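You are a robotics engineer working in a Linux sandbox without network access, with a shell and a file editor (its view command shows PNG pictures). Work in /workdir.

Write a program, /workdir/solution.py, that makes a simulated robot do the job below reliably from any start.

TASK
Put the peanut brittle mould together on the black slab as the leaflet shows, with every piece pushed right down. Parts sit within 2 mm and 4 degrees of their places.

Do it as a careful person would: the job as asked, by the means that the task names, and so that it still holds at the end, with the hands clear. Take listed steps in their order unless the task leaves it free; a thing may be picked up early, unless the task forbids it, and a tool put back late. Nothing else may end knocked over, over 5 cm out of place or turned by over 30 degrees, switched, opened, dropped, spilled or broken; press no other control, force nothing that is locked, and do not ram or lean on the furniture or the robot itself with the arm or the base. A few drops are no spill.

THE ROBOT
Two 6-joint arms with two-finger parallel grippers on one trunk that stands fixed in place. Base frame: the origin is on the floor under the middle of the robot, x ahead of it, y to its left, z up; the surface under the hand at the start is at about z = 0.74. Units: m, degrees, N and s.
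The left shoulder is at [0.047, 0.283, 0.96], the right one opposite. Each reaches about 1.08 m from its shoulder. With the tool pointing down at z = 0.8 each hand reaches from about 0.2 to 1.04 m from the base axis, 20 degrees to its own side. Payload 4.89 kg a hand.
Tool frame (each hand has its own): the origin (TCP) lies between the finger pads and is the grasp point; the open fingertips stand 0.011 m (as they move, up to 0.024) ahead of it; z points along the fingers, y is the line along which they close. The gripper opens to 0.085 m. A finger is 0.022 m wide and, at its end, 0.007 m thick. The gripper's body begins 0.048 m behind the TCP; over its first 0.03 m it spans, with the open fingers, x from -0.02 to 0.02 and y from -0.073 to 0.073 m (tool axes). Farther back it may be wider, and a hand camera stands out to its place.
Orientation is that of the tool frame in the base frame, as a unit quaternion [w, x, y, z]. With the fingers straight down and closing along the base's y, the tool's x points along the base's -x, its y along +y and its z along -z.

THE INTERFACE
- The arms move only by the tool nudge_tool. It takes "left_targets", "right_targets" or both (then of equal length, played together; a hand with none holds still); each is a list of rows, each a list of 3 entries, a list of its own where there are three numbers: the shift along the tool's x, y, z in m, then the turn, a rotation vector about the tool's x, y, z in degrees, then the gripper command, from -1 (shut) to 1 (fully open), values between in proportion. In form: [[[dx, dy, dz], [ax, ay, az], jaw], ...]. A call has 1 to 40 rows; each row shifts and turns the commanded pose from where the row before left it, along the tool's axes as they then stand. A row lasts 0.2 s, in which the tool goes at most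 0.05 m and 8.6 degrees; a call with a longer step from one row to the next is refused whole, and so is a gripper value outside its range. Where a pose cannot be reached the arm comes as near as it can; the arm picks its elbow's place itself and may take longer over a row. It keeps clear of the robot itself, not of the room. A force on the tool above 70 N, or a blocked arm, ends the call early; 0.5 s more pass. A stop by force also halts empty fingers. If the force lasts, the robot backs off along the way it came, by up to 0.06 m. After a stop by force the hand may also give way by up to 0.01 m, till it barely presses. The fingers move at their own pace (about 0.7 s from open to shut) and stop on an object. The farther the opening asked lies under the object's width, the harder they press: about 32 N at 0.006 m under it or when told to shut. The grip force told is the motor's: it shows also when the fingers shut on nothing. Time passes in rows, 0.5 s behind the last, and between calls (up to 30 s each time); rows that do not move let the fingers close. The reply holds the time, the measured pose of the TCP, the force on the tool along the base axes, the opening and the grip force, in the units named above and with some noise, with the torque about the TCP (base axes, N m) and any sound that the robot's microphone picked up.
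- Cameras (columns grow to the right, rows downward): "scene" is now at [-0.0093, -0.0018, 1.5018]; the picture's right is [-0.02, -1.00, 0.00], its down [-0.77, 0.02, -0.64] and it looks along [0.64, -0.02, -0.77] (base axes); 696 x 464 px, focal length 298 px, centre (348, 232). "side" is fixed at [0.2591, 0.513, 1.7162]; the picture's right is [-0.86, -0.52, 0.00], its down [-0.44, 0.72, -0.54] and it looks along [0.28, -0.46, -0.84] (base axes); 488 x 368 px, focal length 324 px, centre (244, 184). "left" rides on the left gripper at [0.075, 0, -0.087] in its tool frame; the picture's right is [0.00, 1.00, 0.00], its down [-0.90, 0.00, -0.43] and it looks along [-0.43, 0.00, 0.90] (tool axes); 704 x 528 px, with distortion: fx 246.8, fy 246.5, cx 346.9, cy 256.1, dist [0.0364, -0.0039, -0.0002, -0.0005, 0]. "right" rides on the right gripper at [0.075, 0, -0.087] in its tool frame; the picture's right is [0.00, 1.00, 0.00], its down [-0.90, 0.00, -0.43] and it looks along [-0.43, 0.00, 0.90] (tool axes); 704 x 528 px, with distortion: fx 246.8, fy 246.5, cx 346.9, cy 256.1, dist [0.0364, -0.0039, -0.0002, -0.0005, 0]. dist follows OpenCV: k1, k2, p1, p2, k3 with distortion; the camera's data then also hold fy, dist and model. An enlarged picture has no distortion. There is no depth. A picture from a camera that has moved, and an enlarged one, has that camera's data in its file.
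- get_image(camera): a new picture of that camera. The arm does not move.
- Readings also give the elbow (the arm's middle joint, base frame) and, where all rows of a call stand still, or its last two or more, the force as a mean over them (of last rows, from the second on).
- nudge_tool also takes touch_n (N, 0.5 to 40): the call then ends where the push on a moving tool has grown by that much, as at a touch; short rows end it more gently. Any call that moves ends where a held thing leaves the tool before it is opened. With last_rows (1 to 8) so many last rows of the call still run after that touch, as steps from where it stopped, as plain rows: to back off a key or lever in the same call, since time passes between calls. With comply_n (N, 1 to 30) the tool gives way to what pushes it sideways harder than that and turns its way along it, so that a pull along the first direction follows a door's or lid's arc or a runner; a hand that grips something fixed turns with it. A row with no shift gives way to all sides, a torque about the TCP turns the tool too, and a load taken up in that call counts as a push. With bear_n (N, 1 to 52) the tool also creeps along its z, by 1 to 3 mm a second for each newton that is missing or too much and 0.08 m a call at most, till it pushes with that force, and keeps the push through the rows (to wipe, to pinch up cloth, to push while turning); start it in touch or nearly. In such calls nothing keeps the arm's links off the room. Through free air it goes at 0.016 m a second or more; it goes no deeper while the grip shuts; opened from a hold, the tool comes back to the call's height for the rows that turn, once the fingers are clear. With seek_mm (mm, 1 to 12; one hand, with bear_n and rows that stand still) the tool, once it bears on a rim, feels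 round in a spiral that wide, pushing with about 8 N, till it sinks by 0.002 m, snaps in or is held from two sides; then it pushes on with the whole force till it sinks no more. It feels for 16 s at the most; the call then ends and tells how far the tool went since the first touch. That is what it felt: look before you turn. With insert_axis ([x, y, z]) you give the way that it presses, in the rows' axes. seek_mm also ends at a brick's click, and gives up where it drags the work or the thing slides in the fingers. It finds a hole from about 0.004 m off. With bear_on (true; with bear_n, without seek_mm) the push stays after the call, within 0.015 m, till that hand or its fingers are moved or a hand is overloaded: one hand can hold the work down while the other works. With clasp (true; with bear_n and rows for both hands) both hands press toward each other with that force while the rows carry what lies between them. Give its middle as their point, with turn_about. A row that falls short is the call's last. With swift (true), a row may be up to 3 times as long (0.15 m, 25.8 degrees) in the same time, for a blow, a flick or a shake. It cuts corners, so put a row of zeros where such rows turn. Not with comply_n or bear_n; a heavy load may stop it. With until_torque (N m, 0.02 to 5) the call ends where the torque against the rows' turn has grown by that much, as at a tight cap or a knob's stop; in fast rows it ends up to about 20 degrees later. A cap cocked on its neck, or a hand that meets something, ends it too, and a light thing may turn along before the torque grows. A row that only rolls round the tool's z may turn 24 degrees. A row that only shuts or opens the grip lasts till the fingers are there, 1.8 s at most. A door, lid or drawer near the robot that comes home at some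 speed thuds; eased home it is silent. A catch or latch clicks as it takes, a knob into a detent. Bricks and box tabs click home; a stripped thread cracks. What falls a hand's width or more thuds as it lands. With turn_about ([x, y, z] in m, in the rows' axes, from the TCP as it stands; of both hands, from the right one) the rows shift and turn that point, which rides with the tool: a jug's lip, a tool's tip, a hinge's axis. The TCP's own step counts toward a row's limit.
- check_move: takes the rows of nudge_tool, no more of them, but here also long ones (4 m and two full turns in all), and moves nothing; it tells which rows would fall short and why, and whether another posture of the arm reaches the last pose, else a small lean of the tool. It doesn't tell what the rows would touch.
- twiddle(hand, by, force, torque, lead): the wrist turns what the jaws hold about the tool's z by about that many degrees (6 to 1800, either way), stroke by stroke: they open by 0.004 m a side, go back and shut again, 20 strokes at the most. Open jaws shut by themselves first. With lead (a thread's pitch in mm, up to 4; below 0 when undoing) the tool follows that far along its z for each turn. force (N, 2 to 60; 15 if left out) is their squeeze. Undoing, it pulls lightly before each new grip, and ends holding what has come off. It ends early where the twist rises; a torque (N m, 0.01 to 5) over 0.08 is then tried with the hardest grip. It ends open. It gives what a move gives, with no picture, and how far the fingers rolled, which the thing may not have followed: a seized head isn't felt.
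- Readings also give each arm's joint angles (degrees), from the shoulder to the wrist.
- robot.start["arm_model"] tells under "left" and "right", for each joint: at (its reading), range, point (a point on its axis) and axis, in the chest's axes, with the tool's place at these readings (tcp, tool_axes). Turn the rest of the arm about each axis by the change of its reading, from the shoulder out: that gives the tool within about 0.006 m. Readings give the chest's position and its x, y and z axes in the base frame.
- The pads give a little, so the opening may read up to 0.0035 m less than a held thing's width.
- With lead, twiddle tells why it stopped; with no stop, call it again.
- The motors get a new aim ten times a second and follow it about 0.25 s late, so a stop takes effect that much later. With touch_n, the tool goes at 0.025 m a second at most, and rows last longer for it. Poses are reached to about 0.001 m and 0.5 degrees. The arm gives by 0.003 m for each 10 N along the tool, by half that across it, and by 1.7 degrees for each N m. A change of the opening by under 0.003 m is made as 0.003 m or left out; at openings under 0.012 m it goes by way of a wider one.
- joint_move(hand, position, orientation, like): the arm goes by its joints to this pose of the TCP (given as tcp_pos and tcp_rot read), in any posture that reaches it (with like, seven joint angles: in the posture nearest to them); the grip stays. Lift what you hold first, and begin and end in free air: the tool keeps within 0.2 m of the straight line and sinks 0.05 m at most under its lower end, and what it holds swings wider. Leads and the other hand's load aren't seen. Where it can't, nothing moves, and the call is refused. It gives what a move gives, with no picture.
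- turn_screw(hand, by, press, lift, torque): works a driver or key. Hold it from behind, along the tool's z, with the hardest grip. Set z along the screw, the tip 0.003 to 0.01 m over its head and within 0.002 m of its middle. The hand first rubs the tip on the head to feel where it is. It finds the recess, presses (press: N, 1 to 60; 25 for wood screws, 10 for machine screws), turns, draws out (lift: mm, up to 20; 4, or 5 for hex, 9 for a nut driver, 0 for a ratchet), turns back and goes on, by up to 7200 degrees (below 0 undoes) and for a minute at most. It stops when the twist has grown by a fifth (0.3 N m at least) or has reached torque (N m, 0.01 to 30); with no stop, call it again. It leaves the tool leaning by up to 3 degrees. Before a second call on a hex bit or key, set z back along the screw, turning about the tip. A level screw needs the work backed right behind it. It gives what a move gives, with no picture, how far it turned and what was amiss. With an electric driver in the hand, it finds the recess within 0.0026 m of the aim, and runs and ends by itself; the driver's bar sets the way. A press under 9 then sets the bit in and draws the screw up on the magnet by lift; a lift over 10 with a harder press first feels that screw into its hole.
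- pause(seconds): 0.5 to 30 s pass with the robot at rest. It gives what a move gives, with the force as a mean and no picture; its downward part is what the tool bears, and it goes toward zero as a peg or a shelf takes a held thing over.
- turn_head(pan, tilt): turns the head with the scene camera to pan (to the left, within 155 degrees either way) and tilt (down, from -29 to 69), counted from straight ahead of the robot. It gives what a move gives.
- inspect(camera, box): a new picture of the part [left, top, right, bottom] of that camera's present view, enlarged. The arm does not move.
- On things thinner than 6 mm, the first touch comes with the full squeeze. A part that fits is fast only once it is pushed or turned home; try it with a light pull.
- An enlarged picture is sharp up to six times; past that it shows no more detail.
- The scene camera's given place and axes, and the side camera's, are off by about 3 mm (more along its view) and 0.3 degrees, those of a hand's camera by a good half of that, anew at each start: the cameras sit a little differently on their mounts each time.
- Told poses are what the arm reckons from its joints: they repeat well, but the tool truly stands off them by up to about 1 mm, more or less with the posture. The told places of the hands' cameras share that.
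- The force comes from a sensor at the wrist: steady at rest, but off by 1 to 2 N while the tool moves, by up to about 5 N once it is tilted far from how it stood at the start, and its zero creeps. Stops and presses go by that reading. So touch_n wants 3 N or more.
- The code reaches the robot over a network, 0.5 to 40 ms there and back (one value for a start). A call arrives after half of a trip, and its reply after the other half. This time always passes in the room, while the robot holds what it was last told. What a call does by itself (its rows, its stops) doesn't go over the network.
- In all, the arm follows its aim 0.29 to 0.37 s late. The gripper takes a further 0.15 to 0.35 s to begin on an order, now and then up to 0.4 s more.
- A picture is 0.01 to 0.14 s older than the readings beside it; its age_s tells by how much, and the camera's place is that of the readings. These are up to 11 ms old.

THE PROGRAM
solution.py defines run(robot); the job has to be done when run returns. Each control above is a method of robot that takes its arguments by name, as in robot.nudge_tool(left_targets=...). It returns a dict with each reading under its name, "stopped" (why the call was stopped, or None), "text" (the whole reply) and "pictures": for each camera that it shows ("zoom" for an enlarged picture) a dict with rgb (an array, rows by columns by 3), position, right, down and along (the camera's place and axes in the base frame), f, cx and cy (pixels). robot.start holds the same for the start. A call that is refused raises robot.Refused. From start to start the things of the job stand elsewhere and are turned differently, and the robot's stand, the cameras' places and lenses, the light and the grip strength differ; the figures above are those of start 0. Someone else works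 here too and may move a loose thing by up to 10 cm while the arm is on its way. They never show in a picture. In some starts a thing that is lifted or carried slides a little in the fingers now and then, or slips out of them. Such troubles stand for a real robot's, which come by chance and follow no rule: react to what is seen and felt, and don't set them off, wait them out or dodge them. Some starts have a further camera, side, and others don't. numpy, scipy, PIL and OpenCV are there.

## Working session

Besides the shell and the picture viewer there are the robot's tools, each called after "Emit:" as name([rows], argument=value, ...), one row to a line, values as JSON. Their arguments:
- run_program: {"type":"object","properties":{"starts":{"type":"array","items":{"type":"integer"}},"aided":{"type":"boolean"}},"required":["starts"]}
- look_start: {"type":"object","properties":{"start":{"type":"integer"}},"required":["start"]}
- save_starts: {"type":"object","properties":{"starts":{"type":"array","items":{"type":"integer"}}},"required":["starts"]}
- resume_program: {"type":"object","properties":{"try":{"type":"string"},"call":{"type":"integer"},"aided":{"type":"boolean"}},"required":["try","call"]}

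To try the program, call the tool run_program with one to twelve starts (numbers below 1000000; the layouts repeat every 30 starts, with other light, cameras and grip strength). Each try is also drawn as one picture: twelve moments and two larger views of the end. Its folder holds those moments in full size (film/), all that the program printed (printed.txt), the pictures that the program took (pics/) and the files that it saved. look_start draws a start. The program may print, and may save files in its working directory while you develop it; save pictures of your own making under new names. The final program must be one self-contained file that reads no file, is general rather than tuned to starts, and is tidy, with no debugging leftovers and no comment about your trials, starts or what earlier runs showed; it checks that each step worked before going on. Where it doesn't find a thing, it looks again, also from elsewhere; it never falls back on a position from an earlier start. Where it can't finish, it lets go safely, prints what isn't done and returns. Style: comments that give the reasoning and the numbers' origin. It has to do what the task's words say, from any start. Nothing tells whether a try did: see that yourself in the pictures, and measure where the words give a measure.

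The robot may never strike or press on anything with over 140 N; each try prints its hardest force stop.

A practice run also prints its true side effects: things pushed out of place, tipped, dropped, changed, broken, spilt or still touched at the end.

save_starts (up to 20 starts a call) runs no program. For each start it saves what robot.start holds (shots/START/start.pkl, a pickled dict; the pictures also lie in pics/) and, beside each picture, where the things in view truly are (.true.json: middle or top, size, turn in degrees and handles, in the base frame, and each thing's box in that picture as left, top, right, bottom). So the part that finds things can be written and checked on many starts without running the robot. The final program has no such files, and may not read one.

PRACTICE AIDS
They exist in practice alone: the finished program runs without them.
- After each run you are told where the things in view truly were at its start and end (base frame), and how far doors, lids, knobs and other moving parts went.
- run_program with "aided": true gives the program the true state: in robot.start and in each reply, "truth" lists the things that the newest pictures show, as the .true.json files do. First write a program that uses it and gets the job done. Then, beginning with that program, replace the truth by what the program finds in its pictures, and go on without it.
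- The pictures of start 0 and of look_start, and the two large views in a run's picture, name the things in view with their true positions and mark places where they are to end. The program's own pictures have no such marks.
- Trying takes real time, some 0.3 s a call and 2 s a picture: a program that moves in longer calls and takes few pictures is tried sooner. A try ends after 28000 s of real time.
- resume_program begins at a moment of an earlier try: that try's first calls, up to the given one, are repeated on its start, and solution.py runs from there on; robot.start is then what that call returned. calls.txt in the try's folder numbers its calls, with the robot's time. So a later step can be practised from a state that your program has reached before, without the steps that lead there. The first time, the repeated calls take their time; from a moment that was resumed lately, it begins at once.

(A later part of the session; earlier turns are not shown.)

```bash
cd /workdir; cat dev/src/f_job.py
```

```text
# ------------------------------------------------------------------------------------ the table

HIGH = TABLE_Z + 0.33      # a TCP at this height passes over the leaflet, which is 0.265 tall
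CARRY_Z = TABLE_Z + 0.065  # a carried piece's lowest point: 19 mm over the mould, and a short fall


class Seat:
    """A piece's place on the slab.

    `bearer` is the kind of piece whose notches take its two ends, and `rim` the height at which it
    meets its guides.  It stands on them if it is `beside` its place: in mm, along and across.
    """

    def __init__(self, shape, x, y, yaw, bearer, rim, beside):
        self.shape, self.bearer, self.rim, self.beside = shape, bearer, rim, np.array([*beside, 0]) * MM
        self.T = pose((x, y, SLAB.half[2] + HEIGHT / 2), turn(Z * yaw))


# The leaflet's order.  A rail's grooves are on its +y side, so these yaws turn them inward.
SEATS = ([Seat(RAIL, 0, side * PIN_Y, yaw, None, PIN_HEIGHT, (7, 0)) for side, yaw in ((1, 180), (-1, 0))]
         + [Seat(WALL, x, 0, 90, RAIL, HEIGHT, (0, 6)) for x in (-WALL_X, WALL_X)]
         + [Seat(LONG, 0, y, 0, WALL, HEIGHT, (6, 7)) for y in (LONG_Y, -LONG_Y)]
         + [Seat(SHORT, x, 0, 90, RAIL, HEIGHT, (0, 6)) for x in SHORT_XS])


def twins(shape):
    """The turns after which a piece looks the same."""
    return np.eye(4), pose(R=turn((Y if shape is RAIL else Z) * 180))


def patch(centre, half):
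    """The corners of a level rectangle, to frame a picture."""
    return centre + CORNERS[::2] * (*half, 0)


class Workplace:
    """What is known to be on the table, how to move among it and how to look at it."""

    def __init__(self, robot):
        self.robot, self.readings = robot, dict(robot.start)
        self.left, self.right = self.hands = [Hand(robot, side, self.readings) for side in ("left", "right")]
        self.room, self.leaflet = [TABLE], []
        self.slab, self.boards, self.loose, self.seated = None, {}, [], {}
        self.surveys = 0

    def other(self, hand):
        return self.right if hand is self.left else self.left

    def hand_for(self, point):
        """The hand on that side of the slab, unless it is full."""
        hand = self.left if point[1] > self.slab.centre[1] else self.right
        return self.other(hand) if hand.held else hand

    def inmost_first(self):
        """The hands in the order in which they can go back to their own sides."""
        return sorted(self.hands, key=lambda hand: (hand.pose[1, 3] - self.slab.centre[1]) * hand.outward)

    def bodies(self, but=None):
        return [body for body in (self.slab, *self.boards.values(), *self.loose, *self.seated.values())
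                if body is not but]

    def obstacles(self, but=None):
        return (self.room + self.leaflet + placed(self.slab.T, PINS)
                + [part for body in self.bodies(but) for part in body.boxes()])

    def missing(self, shape):
        at_hand = [*self.loose, *self.seated.values(), *(hand.held for hand in self.hands if hand.held)]
        return sum(seat.shape is shape for seat in SEATS) - sum(body.shape is shape for body in at_hand)

    # ------------------------------------------------------------------------------------ moving

    def route(self, hand, goal):
        """The first of some ever higher and wider ways to the goal that touches nothing."""
        start, moving, other = hand.pose, hand.boxes(), self.other(hand)
        fixed = self.obstacles() + placed(other.pose, other.boxes())
        rooms = [clearance(placed(T, moving), fixed) for T in (start, goal)]
        if rooms[1] < 0:
            return None
        ways = [[goal]]
        for z in (TABLE_Z + 0.12, TABLE_Z + 0.2, HIGH):
            up, over = (shifted(T, Z * max(z - T[2, 3], 0)) for T in (start, goal))
            ways += [[up, goal], [over, goal], [up, over, goal],
                     [up, shifted(up, -0.07 * X), shifted(over, -0.07 * X), over, goal]]
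        for goals in ways:
            way = hand.plan(goals, 0.03 if hand.held else 0.045)
            if way and all(clearance(placed(T, moving), fixed, 0.012) > min(0.011, *rooms) - MM for T in way[0]):
                return way[0]
        return None

    def travel(self, hand, *goals, rest=0):
        """Go to the first of these poses that can be reached; the arm needs two rows to come to rest."""
        for goal in goals:
            way = hand.plan([goal]) and self.route(hand, goal)
            if way:
                stopped = hand.play(way, rest)
                if stopped or gap_between(hand.pose, goal)[0] > 0.01:
                    raise Trouble(f"the {hand.side} arm did not get there: {stopped}")
                return
        raise Trouble(f"no way for the {hand.side} arm to {goals[0][:3, 3].round(2)}")

    def park(self, hand):
        """Out of the other hand's way; a piece is kept low, in case it falls."""
        place = np.array([0.42, self.slab.centre[1] + (0.36 if hand is self.left else -0.5),
                          TABLE_Z + 0.12 if hand.held else HIGH])
        if np.linalg.norm(hand.pose[:3, 3] - place) > 0.05:
            self.travel(hand, *(pose(place - hand.outward * less * Y, DOWN) for less in (0, 0.04)))

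    def reaches(self, hand, seat):
        """Whether the hand gets to a seat, with room to spare for lining up."""
        place = apply(self.slab.T, seat.T[:3, 3]) + (0.02, -0.045 * hand.outward, 0.08)
        return bool(hand.plan([pose(place, DOWN)], 0.08))

    # ----------------------------------------------------------------------------------- looking

    def view(self, hand, eye, target, half):
        """Look at a patch of the table from `eye`, or from nearer the arm's home if need be."""
        hand.opening = FULL_GAP
        home = unit(np.array([0.5, 0.2 * hand.outward, HIGH + 0.1]) - eye)
        self.travel(hand, *(hand.aimed(eye + home * by, target) for by in np.arange(0, 0.25, 0.03)), rest=2)
        return hand.look(patch(target, half), self.leaflet)

    def spot_slab(self):
        """Roughly, with the head's camera; with the head turned if the first picture won't do."""
        picture = self.readings["pictures"].get("scene")
        grippers = [(T, half + 0.008) for hand in self.hands for T, half in placed(hand.pose, gripper_boxes(hand.gap))]
        for pan in (0, 20, -20, None):
            self.slab = picture and find_plate(View(picture, hidden_by=grippers), SLAB, blackness, (0.65, 0), (0.35, 0.5))
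            if self.slab:
                return
            if pan is None:
                raise Trouble("the slab is nowhere to be seen")
            self.robot.turn_head(pan=pan, tilt=50)
            picture = self.robot.get_image(camera="scene")["pictures"]["scene"]

    def follow_slab(self, guesses, views, reach):
        """Measure the slab from the guess that suits the views best; what is on it has gone along."""
        def measured(guess):
            slab = Body(SLAB, guess)
            mould = [Body(body.shape, guess @ inverse(self.slab.T) @ body.T) for body in self.seated.values()]
            fit([(slab, ON_TABLE)], views, [*self.boards.values(), *self.loose, *mould], reach)
            for body in mould:
                body.T = slab.T @ inverse(guess) @ body.T
            return sum(sum(support(body, views, mould)) for body in [slab, *mould]), slab, mould

        _, self.slab, mould = max(map(measured, guesses), key=lambda result: result[0])
        for body, moved in zip(self.seated.values(), mould):
            body.T = moved.T

    def find_slab(self, hand):
        """From a wide view above it, which also shows the camera's colour cast: the slab is grey."""
        self.park(self.other(hand))
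        hand.opening = FULL_GAP
        self.travel(hand, pose((*self.slab.centre[:2] + (-0.03, 0.06 * hand.outward), HIGH), DOWN), rest=2)
        view = hand.look(hidden_by=self.leaflet)
        found = find_plate(view, SLAB, blackness, self.slab.centre[:2], (0.3, 0.3)) or self.slab
        # An end wall cuts 40 mm off the black patch, so its middle may be off by that much.
        self.follow_slab([self.slab.T] + [found.T @ pose(by * X) for by in (0, -0.02, 0.02, -0.04, 0.04)], [view], 15 * MM)
        log('slab', show(self.slab), np.round(support(self.slab, [view], self.bodies()), 2))
        if min(support(self.slab, [view], self.bodies())) < 0.25:
            raise Trouble("the slab is not to be seen", self.slab.centre)
        if not self.seated:
            colours, valid, _ = view.overhead(TABLE_Z + 2 * SLAB.half[2], self.slab.centre[:2], (0.06, 0.06), 2 * MM)
            grey = np.median(colours[valid], axis=0) * hand.cast
            hand.cast = grey / grey.mean()
        return view

    def find_room(self, view):
        """The leaflet behind the slab and the wall left of the table; unseen, they count as close."""
        hand, (x, y, _) = self.left, self.slab.centre
        front = free_table(view, self.slab.centre + 0.125 * X, 0, 0.2, 0.1) or x + 0.15
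        self.leaflet = [box((front + 0.1, y, TABLE_Z + 0.135), (0.105, 0.27, 0.135))]
        self.travel(hand, pose((x - 0.08, y + 0.28, HIGH), DOWN), rest=2)
        edge = free_table(hand.look(), self.slab.centre + (-0.1, 0.47, 0), 1, 0.4, 0.15) or y + 0.55
        self.room = [TABLE, box((0.6, edge + 0.11, 1), (2, 0.1, 1))]
        hand.chain.y_limit = edge - 0.037  # the wrist's housings are that thick
        log('room', round(front - x, 3), round(edge - y, 3))

    def find_boards(self, views, centre, settled):
        """The two boards are much alike, so where both shapes claim one place the better fit wins."""
        guesses = [find_plate(views[0], shape, yellowness, centre[:2], (0.3, 0.3))
                   for shape in (RAIL_BOARD, DIVIDER_BOARD) if shape not in settled]
        for board in filter(None, guesses):
            fit([(board, ON_TABLE)], views, reach=12 * MM)
            board.merit = min(support(board, views))
            log('board', show(board), np.round(support(board, views), 2))
            rivals = [other for other in self.boards.values()
                      if other.shape is not board.shape and np.linalg.norm(other.centre - board.centre) < 0.15]
            if board.merit > max([0.42] + [other.merit for other in rivals]):
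                self.boards = {other.shape: other for other in [*self.boards.values(), board] if other not in rivals}

    def survey(self, place, half=(0.19, 0.21)):
        """Bring up to date what lies loose in a patch of the table.  Returns the views."""
        centre, hand = np.array([*place[:2], TABLE_Z + 0.02]), self.hand_for(place)
        self.park(self.other(hand))
        # From a triangle, as any straight edge lies well across two of its sides; a new one each time.
        self.surveys += 1
        views = [self.view(hand, centre + 1.8 * half[1] * (turn(Z * angle) @ (0.26, 0, 1) - 0.1 * X), centre, half)
                 for angle in 47 * self.surveys + np.array([0, 120, 240])]
        keep('survey', views, self)

        def in_patch(body):
            return np.all(np.abs(body.centre - centre)[:2] < np.array(half) - 0.04)

        self.find_boards(views, centre, [shape for shape, board in self.boards.items()
                                         if not in_patch(board) or min(support(board, views, self.bodies())) > 0.4])
        for piece in [piece for piece in self.loose if in_patch(piece)]:
            fit([(piece, SURVEYED)], views, self.bodies())
            piece.merit = merit(piece, views, self.bodies())
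            if piece.merit < LIKELY:
                log('   gone', show(piece), round(piece.merit, 1))
                self.loose.remove(piece)
        for piece in find_pieces(views, [shape for shape in OFF_MIDDLE if self.missing(shape) > 0], self.bodies()):
            log('   found', show(piece), round(piece.merit, 1))
            self.loose.append(piece)
        for piece in sorted(self.loose, key=lambda piece: piece.merit):
            if self.missing(piece.shape) < 0:
                self.loose.remove(piece)
        return views

    def search(self, shape, near):
        """Survey one patch after the other for missing pieces; not for long while others are at hand."""
        places = [self.slab.centre + (dx, dy, 0) for dx, dy in
                  ((0.02, 0.36), (0, 0), (0.02, -0.36), (-0.18, 0.18), (-0.18, -0.18), (0, -0.6))]
        for count, place in enumerate([near, *sorted(places, key=lambda place: np.linalg.norm(place - near))]):
            if not self.missing(shape) or (count > 1 and any(piece.shape is shape for piece in self.loose)):
                return
            self.survey(place)

    # ------------------------------------------------------------------------ checking the mould

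    def misfit(self, piece, seat):
        """How far a piece's corners are off their places in the seat, sideways and upward."""
        ideal = CORNERS * piece.shape.half
        offs = [apply(inverse(self.slab.T @ seat.T) @ piece.T @ twin, ideal) - ideal for twin in twins(piece.shape)]
        off = min(offs, key=np.linalg.norm)
        return np.abs(off[:, :2]).max(), off[:, 2].max()

    def shows(self, body, views):
        """Whether the views have its edges, as far as nothing hides them."""
        return (edge_responses(body, views, self.bodies())[0] - 0.25).sum() >= 0

    def check_mould(self, views):
        """Measure the mould anew; returns the seats that look empty or whose pieces are off."""
        keep('mould', views, self)
        self.follow_slab([self.slab.T], views, 6 * MM)
        for seat, body in self.seated.items():
            body.T = self.slab.T @ seat.T
        fit([(self.slab, UNMOVED)] + [(body, SEATED) for body in self.seated.values()], views, self.bodies(),
            3 * MM, [(view, ARM_ERROR) for view in views])
        log('mould', np.round(support(self.slab, views, self.bodies()), 2), *['%s(%.1f %.1f|%.2f)' % (b.shape.name[0], *np.array(self.misfit(b, s)) / MM, support(b, views, self.bodies())[0]) for s, b in self.seated.items()])
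        return [seat for seat, body in self.seated.items()
                if not self.shows(body, views) or self.misfit(body, seat)[0] > 2.8 * MM]
```

```bash
cd /workdir; sed -n 1,310p dev/src/g_job.py
```

```text
# -------------------------------------------------------------------------------------- the job

# A sway across a piece, in rows, as parts of its width; and the steps in mm along a piece that stands
# on a rim.  These reach 4 mm either way, as far as it may have slid in the fingers.
SWAY = (0, 0.5, 1, 1, 0.5, 0, -0.5, -1, -1, -0.5, 0)
SEARCH = (2, 2, -2, -2, -2, -2, 2, 2)
GIVE = 0.2 * MM   # sideways, of the arm and the fingers, for each N
FLUSH = 0.8 * MM  # how well the fingertips can tell a change of height
RELEASE = 0.045  # a lasting push leaves the commanded pose some 25 mm under the hand
PROUD = 1.6 * MM  # and a height itself, with the arm's own error


class Job(Workplace):
    """The steps that put the pieces into the mould."""

    def __init__(self, robot):
        super().__init__(robot)
        self.prepared = False
        self.last_seen = {}  # for each kind of piece, where to look first for a missing one
        self.botched = []    # tool poses of grasps that failed

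    # -------------------------------------------------------------------------------- picking up

    def best_grasp(self, piece, hand, dearest):
        """The cheapest grasp with room for the fingers that the arm can reach, if under `dearest`."""
        fixed = [part for part in self.obstacles(but=piece) if clearance([part], piece.boxes(), 0.2) < 0.2]
        above = hand.plan([pose((0.5, piece.centre[1] * 0.7, HIGH), DOWN)])
        racked = any(clearance(piece.boxes(), board.boxes()[1:]) < 2 * MM for board in self.boards.values())
        out_of_reach = set()
        for grasp in grasps(piece, hand, racked or self.stuck_in(piece)):
            if grasp.cost >= dearest:
                return None
            T, width = piece.T @ grasp.hold, width_between_pads(piece.shape, inverse(grasp.hold))
            key = (*grasp.hold[:3, :2].round(2).flat, grasp.hold[0, 3].round(3))
            if (key in out_of_reach or any(np.less(gap_between(T, other), (0.008, 25)).all() for other in self.botched[-3:])
                    or any(clearance(placed(T, gripper_boxes(gap) + [CAMERA_BOX]), fixed, 0.002) < MM
                           for gap in (grasp.opening, width))):
                continue
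            if above and hand.plan([T @ pose(-0.12 * Z), T, shifted(T, 0.07 * Z)], 0.08, (above[0][-1], above[1])):
                return grasp
            out_of_reach.add(key)
        return None

    def stuck_in(self, piece):
        """The seat of a piece in whose notch a loose piece stands, if any."""
        return next((seat for seat, body in self.seated.items()
                     if clearance(piece.boxes(), [(body.T, body.shape.half)]) < -2 * MM), None)

    def choose(self, pieces, seat):
        """The piece that is easiest to bring to the seat, with hand and grasp; None if there is no grasp."""
        best, dearest = None, 50
        for piece in pieces:
            raised = placed(pose(6 * MM * Z), piece.boxes())
            covered = clearance(raised, [part for other in self.loose if other is not piece for part in other.boxes()] + [TABLE]) < -MM
            failures = sum(on_body(np.array([apply(T, 0.02 * Z)] * 2), piece, 0.01) for T in self.botched)
            stuck = self.stuck_in(piece)  # then the hand on that neighbour's side has to hold it down
            near = self.hand_for(piece.centre - (self.slab.T[:3, :3] @ stuck.T[:3, 3] if stuck else 0))
            for hand in (near,) if stuck else (near, self.other(near)):
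                extra = 20 * covered + 2 * (hand is not near) + 10 * np.linalg.norm(piece.centre - self.slab.centre) + 5 * failures
                grasp = self.best_grasp(piece, hand, dearest - extra)
                if grasp:
                    last = hand if ready_for_seat(piece.shape, inverse(grasp.hold)) else self.other(hand)
                    cost = grasp.cost + extra + 12 * (not self.reaches(last, seat))
                    if cost < dearest:
                        dearest, best = cost, (hand, piece, grasp)
        log('choose', *((best[0].side, show(best[1]), 'cost', round(dearest, 1), 'hold', (best[2].hold[:3, 3] / MM).round(), best[2].hold[:3, 2].round(2), round(best[2].opening, 3), best[2].grounded) if best else ('nothing', [show(p) for p in pieces])))
        return best

    def pushes(self, piece):
        """(cost, start, shift) for the shut fingers to push a piece lengthwise, if possible into the open."""
        fixed, fingers = self.obstacles(but=piece), gripper_boxes(0) + [CAMERA_BOX]
        lying = placed(pose(Z * (TABLE_Z - piece.corners[:, 2].min())), piece.boxes())
        for run in (piece.T[:3, 0], -piece.T[:3, 0]):
            way, tail = unit(run * (1, 1, 0)), piece.centre - run * piece.shape.half[0]
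            tail[2] = max(tail[2] - np.abs(piece.T[2, 1:3]) @ piece.shape.half[1:], TABLE_Z)
            stages = []  # how far it can go, and whether it then has 20 mm of room all round
            for shift in np.arange(0, 0.4, 0.01)[:, None] * way:
                if (clearance(placed(pose(shift), piece.boxes()), fixed) < -2.5 * MM or (stages and stages[-1][1])
                        or (piece.corners + shift)[:, 0].min() < 0.33):  # the table's near edge
                    break
                stages.append((shift + 9 * MM * way, clearance(placed(pose(shift), lying), fixed[1:]) > 0.02))
            for rise, aside, yaw in itertools.product((1.5, 3, 6, 11), (0, -5, 5, -10, 10), (0, 180)):
                start = pose(tail - 0.02 * way + (np.cross(Z, way) * aside + Z * rise) * MM + Z * fingertip(0),
                             pointing(heading(way) + yaw))
                free = list(itertools.takewhile(
                    lambda stage: clearance(placed(shifted(start, stage[0]), fingers), fixed, 0.002) > MM, [(0 * X, False), *stages]))
                if len(free) > 3 and clearance(placed(shifted(start, 0.015 * way), fingers[:2]), piece.boxes()) < -MM:
                    shift, in_open = free[-1]
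                    length = np.linalg.norm(shift)
                    yield (length if in_open else 1 - length) + (rise + abs(aside)) * MM + abs(yaw_of(start[:3, :3])) / 1e4, start, shift

    def push_clear(self, piece):
        """Slide a piece out of a place that leaves no room for the fingers."""
        self.loose.remove(piece)
        near = self.hand_for(piece.centre)
        for (_, start, shift), hand in itertools.product(sorted(self.pushes(piece), key=lambda push: push[0])[:8],
                                                         (near, self.other(near))):
            if hand.plan([shifted(start, 0.06 * Z), start, shifted(start, shift)], 0.08):
                break
        else:
            raise Trouble(f"no {piece.shape.name} can be got hold of", piece.centre)
        log('push', hand.side, (start[:3, 3] / MM).round(), (shift / MM).round())
        self.park(self.other(hand))
        hand.opening = 0
        self.travel(hand, shifted(start, 0.06 * Z), rest=3)
        hand.feel(Z * (start[2, 3] - 1.5 * MM - hand.pose[2, 3]), 4)
        if hand.pose[2, 3] > start[2, 3] + 3 * MM:
            raise Trouble("the fingers met something on their way down", piece.centre)
        hand.shift(MM * Z)
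        hand.feel(shift, 5, 4 * MM)
        self.last_seen[piece.shape] = piece.centre + hand.pose[:3, 3] - start[:3, 3]
        log('   pushed by', ((hand.pose[:3, 3] - start[:3, 3]) / MM).round())
        hand.shift(0.06 * Z - 8 * MM * unit(shift))

    def measure(self, hand, piece, sigma, reach):
        """Fit a piece in a new picture, and make sure that it is where it was thought to be."""
        other = self.other(hand)
        view = hand.look(envelope(piece, 0.012).corners, self.leaflet + placed(other.pose, gripper_boxes(other.gap)))
        keep('measure', [view], self)
        log('   measure', end=' ') or setattr(self, 'before', piece.T)
        fit([(piece, sigma)], [view], self.bodies(), reach)
        log(show(piece), 'moved', (apply(inverse(self.before), piece.centre) / MM).round(1), np.round([*support(piece, [view], self.bodies()), material(piece, [view], self.bodies())], 2))
        if support(piece, [view], self.bodies())[0] < 0.35 or not (other.held or material(piece, [view], self.bodies()) > 0.4):
            raise Trouble(f"the {piece.shape.name} is not where it was", piece.centre)

    def take(self, hand, piece, grasp):
        """Close in on a piece, looking twice on the way since it may get moved, and shut on it.

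        Returns the hand's load from before it touched the piece.
        """
        shape, hold = piece.shape, grasp.hold
        hand.opening = FULL_GAP
        self.travel(hand, piece.T @ hold @ pose(-0.12 * Z), rest=2)
        self.measure(hand, piece, SURVEYED, 5 * MM)
        hand.opening = grasp.opening
        hand.move(piece.T @ hold @ pose(-0.037 * Z), rest=3)
        unloaded = hand.load
        self.measure(hand, piece, (1, 1, 0.5, 0.3, 0.3, 0.5), 3 * MM)
        square_up(piece)  # drawn out aslant, it would shove its rack
        hand.move(piece.T @ hold @ pose(-0.032 * Z), touch_n=5)
        goal = piece.T @ hold @ pose(Z * (GROUND + 6 * MM) * grasp.grounded)
        if hand.feel(goal[:3, 3] - hand.pose[:3, 3], 4, MM if grasp.grounded else 2 * MM):
            short = (inverse(hand.pose) @ piece.T @ hold)[2, 3]
            log('   touched, short by', round(short / MM, 1))
            if short > 4 * MM:
                raise Trouble("the fingers met something on their way down", piece.centre)
        axis = 1 + np.abs(hold[1:3, 1]).argmax()
        if grasp.grounded:  # shut at full speed, the fingers may jump over a thin edge
            hand.set_opening(2 * shape.half[axis] - 2 * MM)
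        hand.set_opening(0)
        log('   shut', hand.gap, (inverse(hand.pose) @ piece.T)[:3, 3].round(4))
        if askew(shape, hold) and abs(hand.gap - 2 * shape.half[1]) < MM:  # they have rolled it onto its edge
            axis, piece.T = 1, shifted(piece.T, Z * (HEIGHT / 2 - np.abs(piece.T[2, 1:3]) @ shape.half[1:]))
        if not shape.half[axis] < hand.gap < 2 * shape.half[axis] + 2.5 * MM:
            raise Trouble(f"the fingers did not get the {shape.name}", piece.centre)
        hand.held, hand.grip = piece, squared(inverse(hand.pose) @ piece.T, axis)
        return unloaded

    def pick(self, seat):
        """Lift a piece for the seat; returns the hand, or None if it only has been laid out better."""
        self.search(seat.shape, self.last_seen[seat.shape])
        pieces = sorted((piece for piece in self.loose if piece.shape is seat.shape),
                        key=lambda piece: np.linalg.norm(piece.centre - self.slab.centre))
        if not pieces:
            raise Trouble(f"no {seat.shape.name} can be seen")
        in_the_way = [piece for piece in pieces if clearance(piece.boxes(), [(self.slab.T, SLAB.half + (0, 0, 0.1))]) < 0]
        choice = self.choose(in_the_way or pieces, seat)
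        if choice is None:
            self.botched = []
            self.push_clear((in_the_way or pieces)[0])
            return None
        hand, piece, grasp = choice
        other = self.other(hand)
        self.park(other)
        self.botched.append(piece.T @ grasp.hold)
        try:
            unloaded = self.take(hand, piece, grasp)
        finally:  # it is in the hand now, or has to be looked for anew
            self.loose.remove(piece)
        stuck = self.stuck_in(piece)
        if stuck:  # the fits are snug enough to lift the whole mould
            hand.held = None  # so it is let go again if the other hand cannot get there
            self.hold_flat(other, stuck)
            hand.held = piece
        low = hand.pose
        self.botched.pop()  # a slip from here on is no fault of the grasp
        blocked = self.lift(hand, rest=2)
        log('   weight', (hand.load - unloaded)[0].round(1))
        if blocked or (hand.load - unloaded)[0, 2] > 3:  # the heaviest piece weighs 1.5 N, a board 2.9
            self.botched.append(low)
            hand.move(low, step=0.012, touch_n=10)
            hand.held = None
            raise Trouble(f"the {piece.shape.name} does not come free", piece.centre)
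        if stuck:
            other.shift(RELEASE * Z)
        if askew(piece.shape, grasp.hold) and face_held(hand.grip)[1]:  # laid on the table, it settles on a face
            self.put_away(hand)
            return None
        return hand

    def lift(self, hand, rest=0):
        return hand.shift(max(CARRY_Z - hand.held.corners[:, 2].min(), 0.02) * Z, step=0.012, rest=rest)

    def set_down(self, hand):
        """Press the held piece on a free bit of table, which also squares it in the fingers."""
        piece, fixed = hand.held, self.obstacles()
        along_slab = wrap(heading(self.slab.T[:3, 0]), 180)
        level = swing(hand.grip[:3, 0] * np.sign(hand.grip[0, 0]), X)
        spots = [pose((*self.slab.centre[:2] + (dx, dy * hand.outward), hand.pose[2, 3]), pointing(yaw) @ level)
                 for yaw in (yaw_of(hand.pose[:3, :3]), along_slab, along_slab - np.copysign(180, along_slab))
                 for dx in (-0.19, -0.23) for dy in (0.05, 0.15, -0.05, 0.25)]
        drop = apply(spots[0] @ hand.grip, CORNERS * piece.shape.half)[:, 2].min() - TABLE_Z
        self.travel(hand, *sorted(spots, key=lambda spot: -clearance(placed(shifted(spot, -drop * Z), hand.boxes()), fixed[1:], 0.02)))
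        hand.shift(-(drop - 0.02) * Z, step=0.012)
        if not hand.feel(-0.03 * Z, 14) or piece.corners[:, 2].min() > TABLE_Z + 0.012:
            raise Trouble("the table does not feel free where it looked so", piece.centre)
        R = piece.T[:3, :3]
        axis = np.abs(R[2]).argmax()
        piece.T = pose((*piece.centre[:2], TABLE_Z + piece.shape.half[axis]), swing(R[:, axis] * np.sign(R[2, axis]), Z) @ R)
        log('   set down', ((inverse(hand.grip) @ inverse(hand.pose) @ piece.T)[:3, 3] / MM).round(1))
        hand.grip = inverse(hand.pose) @ piece.T

    # ------------------------------------------------------------------------------ handing over

    def hand_over(self, giver):
        """Pass the piece on, a quarter turn nearer to being held by its top and its middle."""
        taker, piece = self.other(giver), giver.held
        shape, face, given = piece.shape, face_held(giver.grip), inverse(giver.grip)[0, 3]
        away = -np.copysign(1, apply(inverse(giver.grip), -0.1 * Z)[0])  # from the giver's wrist
        if face[1]:
            faces, along = (Z, -Z) if shape is RAIL else (Z,), away * max(APART + away * given, 0)
        else:
            faces, along = (Y, -Y), away * (APART + MM)
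        self.park(taker)
        options = []
        for new, camera_side, spin in itertools.product(faces, (1, -1), (0, -15, 15, -30, 30)):
            # The piece points away from the robot and each hand leans 45 degrees to its own side.
            up, side = unit(face + new), unit(face - new) * giver.outward
            T = pose((self.slab.centre[0] - 0.13, self.slab.centre[1], TABLE_Z + 0.1),
                     turn(Z * spin) @ np.array([np.cross(side, up), side, up]))
            hold = hold_on(shape, new, along, camera_side, DEEP if new[2] else 0.012)
            offer, accept = T @ inverse(giver.grip), T @ hold
            options.append((abs(spin) + (abs(yaw_of(offer[:3, :3])) + abs(yaw_of(accept[:3, :3]))) / 6, offer, accept, hold))
        for _, offer, accept, hold in sorted(options, key=lambda option: option[0]):
            if giver.plan([offer, offer @ pose(-0.08 * Z)]) and taker.plan([accept @ pose(-0.12 * Z), accept]):
                break
        else:
            raise Trouble("the hands cannot meet")
        log('hand over', giver.side, face, round(given, 3), 'yaws', round(yaw_of(offer[:3, :3])), round(yaw_of(accept[:3, :3])))
        self.travel(giver, offer)
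        self.take(taker, piece, Grasp(0, hold, width_between_pads(shape, inverse(hold)) + 0.018, False))
        giver.held = None
        giver.set_opening(giver.gap + 0.016)
        giver.move(giver.pose @ pose(-0.08 * Z))
        self.park(giver)
        return taker

    # -------------------------------------------------------------------------------- putting in

    def target(self, seat):
        """Where a piece has to go: the pieces that take its ends have play of their own."""
        ideal = self.slab.T @ seat.T
        ends = apply(ideal, np.outer((-1, 1), seat.shape.half[0] * X))
        bearers = [(self.slab.T @ other.T, body) for other, body in self.seated.items() if other.shape is seat.bearer]
        for end in ends if bearers else ():
            place, body = min(bearers, key=lambda bearer: np.linalg.norm(bearer[0][:3, 3] - end))
            end[:] = apply(body.T @ inverse(place), end)
        return pose((*ends.mean(0)[:2], ideal[2, 3]), turn(Z * heading(ends[1] - ends[0])))

    def line_up(self, hand, seat):
        """The tool's pose with the piece right down in its seat, from one picture of both.

        The camera is in the piece's middle plane, so what counts most is seen best: how far the
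        piece is to the side of its grooves.  Errors of arm and camera are the same for both.
        """
        piece, target = hand.held, self.target(seat)
        upright = [hand.grip @ twin for twin in twins(piece.shape) if (hand.grip @ twin)[2, 2] < 0]
        hand.grip = min(upright, key=lambda grip: abs(yaw_of((target @ inverse(grip))[:3, :3])))
        # The camera sees 0.12 m along the piece.  A near end is held back from its groove, so that
        # both show plainly; for a far end the hand goes on till the camera sees its place.
        end = hand.grip[0, 3] + piece.shape.half[0]
        over = shifted(target, Z * (CARRY_Z + HEIGHT / 2 - target[2, 3])) @ inverse(hand.grip)
        self.travel(hand, over @ pose(X * (-0.012 if end < 0.1 else end - 0.095)), rest=2)
        view = hand.look(apply(hand.pose, patch(np.array([0.07, 0, 0.05]), (0.07, 0.09))), self.leaflet)
        keep('line_up', [view], self)
        told = view.T
        mould = list(self.seated.values()) if seat.bearer else [self.slab]
        others = self.bodies() + [envelope(piece, 2 * MM)]
        fit([(body, UNMOVED) for body in mould], [view], others, 3 * MM, [(view, ARM_ERROR)])
        met = np.concatenate([edge_responses(body, [view], others)[0] for body in mould]).mean()
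        to_told = told @ inverse(view.T)
        piece.T = inverse(to_told) @ hand.pose @ hand.grip
        log('   line up: arm', ((apply(to_told, piece.centre) - piece.centre) / MM).round(2), turn_of(to_told[:3, :3]).round(2), 'met', round(met, 2)) or setattr(self, 'before', piece.T)
        if piece.shape is RAIL:  # its grooves show how far it has slid; glints in steel slots do not
            slide(piece, [view], 6 * MM)
        fit([(piece, (2 if piece.shape is RAIL else 0.1, 0.7, 1.5, 0.05, 0.3, 0.3))], [view], reach=1.5 * MM)
        if piece.shape is not RAIL and end < 0.1:
            slide_to_end(piece, view)
        log('      in hand', (apply(inverse(self.before), piece.centre) / MM).round(2), turn_of((inverse(self.before) @ piece.T)[:3, :3]).round(2), np.round(support(piece, [view]), 2))
        if met < 0.4 or support(piece, [view])[0] < 0.3:
            raise Trouble(f"the {piece.shape.name} or its seat does not show as it should", self.slab.centre)
        hand.grip = inverse(hand.pose) @ to_told @ piece.T
        return to_told @ target @ inverse(hand.grip)

    def enter(self, hand, rim):
        """From the pose `rim`, where the piece would stand on its guides, work it 2.5 mm into them.

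        Its height would not tell that it is in, since it turns in the fingers if one end is
```

```bash
cd /workdir; sed -n 311,620p dev/src/g_job.py
```

```text
        blocked; only the load does.  A blocked piece is swayed sideways under that light load, and
        moved toward the end that is in.  Returns the shift that takes off the side load, or None.
        """
        for _ in range(2):  # the second move makes up for the arm's friction
            hand.move(shifted(rim, 2 * MM * Z), step=4 * MM, rest=3)
        unloaded, steps = hand.load, []
        hand.shift(Z * (rim[2, 3] - 2.5 * MM - hand.pose[2, 3]), rest=4)
        for count in range(len(SEARCH) + 2):
            force, torque = hand.load - unloaded
            # How much more the camera's end bears than the other one, in N.
            lever = hand.grip[:3, 3] + HEIGHT / 2 * Z
            uneven = (torque - np.cross(lever, force))[1] / hand.held.shape.half[0]
            log('   enter', ((inverse(rim) @ hand.pose)[:3, 3] / MM).round(1), force.round(1), round(uneven, 1), true_held(self, hand))
            aside = GIVE * force * (1, 1, 0)
            if 0.4 * abs(uneven) - force[2] < 2.3:  # free pieces read up to 1.9 N, blocked ones from 2.8
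                return aside
            # The way is chosen once, since friction spoils that reading after a step along the piece.
            if not steps and (count or abs(uneven) > -0.5 * force[2]):
                steps = [-np.sign(uneven) * step for step in SEARCH]
            along, width = steps.pop(0) if steps else 0, 3 if count else 2
            hand.play([hand.pose @ pose(aside + np.array([along, width * part, 0]) * MM) for part in SWAY], rest=4)
        return None

    def comes_free(self, hand, rim):
        """Raise a piece off its guides.  The fits grip from 3 mm on; if a rail comes along, go back."""
        low = hand.pose
        hand.shift(Z * (rim[2, 3] + 0.01 - low[2, 3]), step=3 * MM)  # the pins are twice as long
        if hand.feel(low[:3, :3] @ (0.01, 0.01, 0), 5):
            hand.move(low, step=3 * MM)
            return False
        return True

    def push_down(self, hand, down):
        """Push in one stroke; pushed slowly, a piece sticks at each end in turn and tips the rails."""
        # The 4 mm beyond the seat make some 13 N in the arm's give; at 18 N it would slide in the fingers.
        z, start = down[2, 3], pose((*down[:2, 3], hand.pose[2, 3]), hand.pose[:3, :3])
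        hand.play([shifted(start, Z * (z - 4 * MM - start[2, 3]) * part) for part in (0.5, 1)], rest=1)
        for width in (3, 5, 7) if hand.held.shape is LONG else (2, 3, 4):  # the arm yields more to its lever
            log('   pushed to', round((hand.pose[2, 3] - z) / MM, 1), hand.readings[hand.side + '_wrist_force'], true_held(self, hand))
            if hand.pose[2, 3] < z + 3 * MM:
                break
            # One end still stands on a rim.  Rows count from the commanded pose, so the push stays.
            eased = [hand.pose @ pose(np.array([0, width * part, -3]) * MM) for part in SWAY]
            hand.play(eased + [hand.pose], rest=2)

    def insert(self, hand, seat):
        """Feel the held piece into its guides, push it down and let go of it."""
        piece, down = hand.held, self.line_up(hand, seat)
        # First it is stood beside its guides.  That squares it in the fingers and tells its height.
        beside = down @ pose(seat.beside - seat.rim * Z)
        if hand.move(at_height(beside, hand.pose[2, 3]), step=5 * MM, touch_n=6):
            raise Trouble(f"the {piece.shape.name} hangs too low in the fingers", self.slab.centre)
        hand.move(shifted(beside, 8 * MM * Z), step=4 * MM, touch_n=6)
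        landed = hand.feel(Z * (beside[2, 3] - 9 * MM - hand.pose[2, 3]), 9, MM)
        log('   landed', ((inverse(down) @ hand.pose)[:3, 3] / MM).round(1), turn_of((inverse(down) @ hand.pose)[:3, :3]).round(2), true_held(self, hand))
        if landed:
            down = pose((*down[:2, 3], hand.pose[2, 3] - seat.rim), hand.pose[:3, :3])
            hand.shift(2 * MM * Z)
        # A long divider has two fits to find, one at a time: beside the walls' slots its notches are
        # felt onto the walls, then beside its notches its plain edge is felt into the slots.
        for offset in (seat.beside * Y, seat.beside * X) if piece.shape is LONG else (0 * X,):
            rim = down @ pose(offset - seat.rim * Z)
            if offset[0]:  # it is lifted for the way across, so as not to drag the walls along
                hand.shift(5 * MM * Z)
                if hand.move(shifted(rim, 2.5 * MM * Z), step=2 * MM, touch_n=6):
                    log('   a wall has come along')
                    break  # a wall sticks in its notch already
            aside = self.enter(hand, rim) if landed else None
            if aside is None and landed and self.comes_free(hand, rim):
                raise Trouble(f"the {piece.shape.name} does not go in", self.slab.centre)
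            felt = (inverse(down) @ hand.pose)[:3, 3] * (1, 1, 0) + (0 if aside is None else aside)
            down = down @ pose(felt * (offset == 0))
            if aside is None:
                break  # it has found its way in by itself, and sticks
        if piece.shape is LONG:
            hand.move(at_height(down, hand.pose[2, 3]), step=4 * MM, rest=2)
            log('   astride', ((inverse(down) @ hand.pose)[:3, 3] / MM).round(1), hand.readings[hand.side + '_wrist_force'], true_held(self, hand))
        self.push_down(hand, down)
        piece.T, hand.held = self.target(seat), None
        self.seated[seat] = piece
        hand.set_opening(hand.gap + 0.013)
        hand.shift(0.045 * Z)

    # ----------------------------------------------------------------------------- pressing down

    def poise(self, hand, seat, along, height):
        """Take the shut fingertips over a piece, square across it; returns the TCP's z on its top."""
        place = self.slab.T @ seat.T
        tip = apply(place, (along, 0, HEIGHT / 2 + fingertip(0)))
        yaw = wrap(heading(place[:3, 1]) + 45 * hand.outward, 180) - 45 * hand.outward  # camera not inward
        hand.opening = 0
        self.travel(hand, *(pose(tip + height * Z, pointing(yaw + more)) for more in (0, 180)), rest=3)
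        if hand.gap > 1.5 * MM:
            hand.set_opening(0)
        return tip[2]

    def press(self, hand, seat, along=0.0, start=0.035):
        """Touch a piece lightly, then press it, till that no longer moves it.

        Returns how far it stands above its place at the first and at the last light touch.
        """
        top = self.poise(hand, seat, along, start)

        def sink(force, step):
            hand.feel(Z * (top - 6 * MM - force * 0.3 * MM - hand.pose[2, 3]), force, step)
            return hand.pose[2, 3] - top

        heights = []
        for force in (25, 40, 40):
            heights.append(sink(4, MM))
            pressed = sink(force, 1.5 * MM)
            log('   pressed', SEATS.index(seat), round(heights[-1] / MM, 1), round(pressed / MM, 1))
            hand.shift(max(heights[-1] - pressed, 0.012) * Z)
            if max(heights[-1] - pressed, pressed) < FLUSH:
                break
        return heights[0], heights[-1]

    def press_home(self, hand, seat):
        """Press on the middle, and if that is not enough near both ends; True if it is right down."""
        _, proud = self.press(hand, seat)
        if PROUD < proud < HEIGHT - 4 * MM:  # any higher, and it is not in its guides
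            reach = seat.shape.half[0] - 0.032  # clear of the pieces that cross it
            proud = np.mean([self.press(hand, seat, along)[1] for along in (reach, -reach)])
        return abs(proud) < PROUD

    def hold_flat(self, hand, seat):
        """Bear on a wall's middle or on the near end of a rail; the push stays till the hand is moved."""
        place = (self.slab.T @ seat.T)[:3, :3]
        top = self.poise(hand, seat, 0.12 * hand.outward * np.sign(place[1, 0]) * (seat.shape is RAIL), 0.012)
        # Straight down, but for 3 N outward, against the way that a rail tips.
        wanted = hand.load[0] + place @ (0, 3, 0) @ hand.pose[:3, :3]
        if not hand.feel(-0.02 * Z, 5, MM) or abs(hand.pose[2, 3] - top) > 6 * MM:
            raise Trouble(f"the {seat.shape.name} is not where it should be", self.slab.centre)
        log('   hold', SEATS.index(seat), hand.side, end=' ') or setattr(self, 'before', hand.pose)
        aside = np.zeros(3)
        for _ in range(3):  # a push makes the arm bend sideways too
            hand.play([hand.pose @ pose(aside)], rest=5, bear_n=45, bear_on=True)
            aside = GIVE * (hand.load[0] - wanted) * (1, 1, 0)
            if np.linalg.norm(aside) < MM:
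                break
        log('sank', round((self.before - hand.pose)[2, 3] / MM, 1), (hand.load[0] - wanted).round(1), _)

    def level(self, seats):
        """Press pieces down while the other hand holds first one rail flat, then the other.

        A piece sticks in a rail's groove, so pushing it down can leave that rail tipped on its
        pins, by up to 4 degrees.  With the rail held flat the piece's middle then stands 5 mm high.
        """
        for hand in self.inmost_first():
            self.travel(hand, pose((*self.slab.centre[:2] + (-0.02, 0.14 * hand.outward), TABLE_Z + 0.11), DOWN))
        own = {hand: [seat for seat in seats if self.hand_for(apply(self.slab.T, seat.T[:3, 3]) - MM * Y) is hand]
               for hand in self.hands}
        turns, calm = [(hand, rail) for hand in self.hands if own[hand] for rail in SEATS[:2]], 0
        for hand, rail in turns * 4:
            self.hold_flat(self.other(hand), rail)
            firsts, lasts = np.transpose([self.press(hand, seat, start=0.014) for seat in own[hand]])
            self.other(hand).shift(RELEASE * Z)
            # Whatever has moved may have upset the rest, so all other turns have to follow it in peace.
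            calm = 0 if max(lasts) > PROUD else 1 if max(firsts - lasts) > FLUSH else calm + 1
            if calm == len(turns):
                return
        raise Trouble("the pieces do not stay down", self.slab.centre)

    # --------------------------------------------------------------------------------- the whole

    def prepare(self):
        self.spot_slab()
        for hand in self.hands:
            hand.calibrate()
        self.find_room(self.find_slab(self.left))
        self.find_slab(self.right)
        for side, shapes in ((-1, (WALL, SHORT)), (1, (RAIL, LONG))):
            place = self.slab.centre + (0.02, 0.36 * side, 0)
            self.last_seen.update(dict.fromkeys(shapes, place))
            self.survey(place, (0.2, 0.23))
        self.prepared = True

    def install(self, seat):
        hand = next((hand for hand in self.hands if hand.held), None) or self.pick(seat)
        if hand is None:
            return
        while not ready_for_seat(hand.held.shape, hand.grip):
            hand = self.hand_over(hand)
        if hand.held.shape is not seat.shape or not self.reaches(hand, seat):
            self.put_away(hand)  # an earlier piece has come out again, or it is for the other hand
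            return
        self.park(self.other(hand))
        self.insert(hand, seat)
        if not self.press_home(hand, seat):
            del self.seated[seat]
            raise Trouble(f"the {seat.shape.name} is not right down", self.slab.centre)
        if seat.shape is WALL or not self.next_seat():
            self.level([other for other in self.seated if other.bearer is RAIL])
            self.park(self.other(hand))
        view = self.view(hand, self.slab.centre + (-0.02, 0, 0.27), self.slab.centre + 0.02 * Z, (0.11, 0.16))
        if self.check_mould([view]):
            raise Trouble("the mould is not as it should be", self.slab.centre)

    def put_away(self, hand):
        self.set_down(hand)
        self.loose.append(hand.held)
        hand.held = None
        self.back_off(hand)

    def back_off(self, hand):
        if hand.pose[2, 3] < TABLE_Z + 0.2:
            hand.set_opening(min(max(hand.gap + 0.012 * (hand.opening == 0), hand.opening), FULL_GAP))
            hand.move(hand.pose @ pose(-0.07 * Z))

    def mend_mould(self):
        """Look at the mould from three sides; what looks off is pressed, and given up if it feels off."""
        hand = self.hand_for(self.slab.centre)
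        self.find_slab(hand)
        views = self.survey(self.slab.centre, (0.15, 0.19))
        for seat in self.check_mould(views):
            self.seated[seat].T = self.slab.T @ seat.T
            if not self.press_home(hand, seat):
                del self.seated[seat]
                self.last_seen[seat.shape] = self.slab.centre
        for seat, piece in itertools.product(SEATS, list(self.loose)):
            if seat not in self.seated and piece.shape is seat.shape and np.less(self.misfit(piece, seat), (3.5 * MM, 0.022)).all():
                if self.press_home(hand, seat):
                    self.loose.remove(piece)
                    self.seated[seat], piece.T = piece, self.slab.T @ seat.T

    def recover(self, where):
        """Get the hands clear, and look again at the place of a trouble."""
        for hand in sorted(self.hands, key=lambda hand: bool(hand.held)):
            if hand.held:
                self.lift(hand)
            else:
                self.back_off(hand)
        for hand in self.inmost_first():
            self.park(hand)
        if where is None:
            return
        holder = next((hand for hand in self.hands if hand.held), None)
        if holder and ready_for_seat(holder.held.shape, holder.grip):
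            self.set_down(holder)
            self.lift(holder)
        elif holder:
            self.put_away(holder)
            holder = None
        if np.linalg.norm((where - self.slab.centre)[:2]) < 0.1:
            self.mend_mould()
        elif not holder:
            self.survey(where)

    def next_seat(self):
        return next((seat for seat in SEATS if seat not in self.seated), None)

    def assemble(self):
        """Work through the seats; a trouble is met by a new look and a new try, a dozen times in a row."""
        trouble, tries, most = None, 0, 0
        while tries < 12:
            try:
                if not self.prepared:
                    self.prepare()
                elif trouble:
                    self.recover(getattr(trouble, "where", None))
                trouble = None
                if self.next_seat():
                    self.install(self.next_seat())
                if len(self.seated) > most:
                    tries, most = -1, len(self.seated)
                if not self.next_seat():
                    self.mend_mould()
                if not self.next_seat():
                    return None
            except (Trouble, self.robot.Refused) as caught:
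                log('TROUBLE', caught)
                trouble = caught
                if getattr(trouble, "where", None) is not None and self.prepared and self.next_seat():
                    self.last_seen[self.next_seat().shape] = trouble.where
            tries += 1
        return trouble or Trouble("a piece does not stay in its seat")

    def withdraw(self):
        """Lay down what is still held and take the hands away."""
        for hand in sorted(self.hands, key=lambda hand: bool(hand.held)):
            try:
                if hand.held:
                    self.lift(hand)
                    self.put_away(hand)
                else:
                    self.back_off(hand)
                if self.slab:
                    self.park(hand)
            except (Trouble, self.robot.Refused) as trouble:
                print(f"The {hand.side} hand could not withdraw: {trouble}")


def run(robot):
    job = Job(robot)
    trouble = job.assemble()
    job.withdraw()
    if trouble:
        print(f"Not done, since {trouble}.  Not in the mould:",
              ", ".join(seat.shape.name for seat in SEATS if seat not in job.seated) or "nothing")
```

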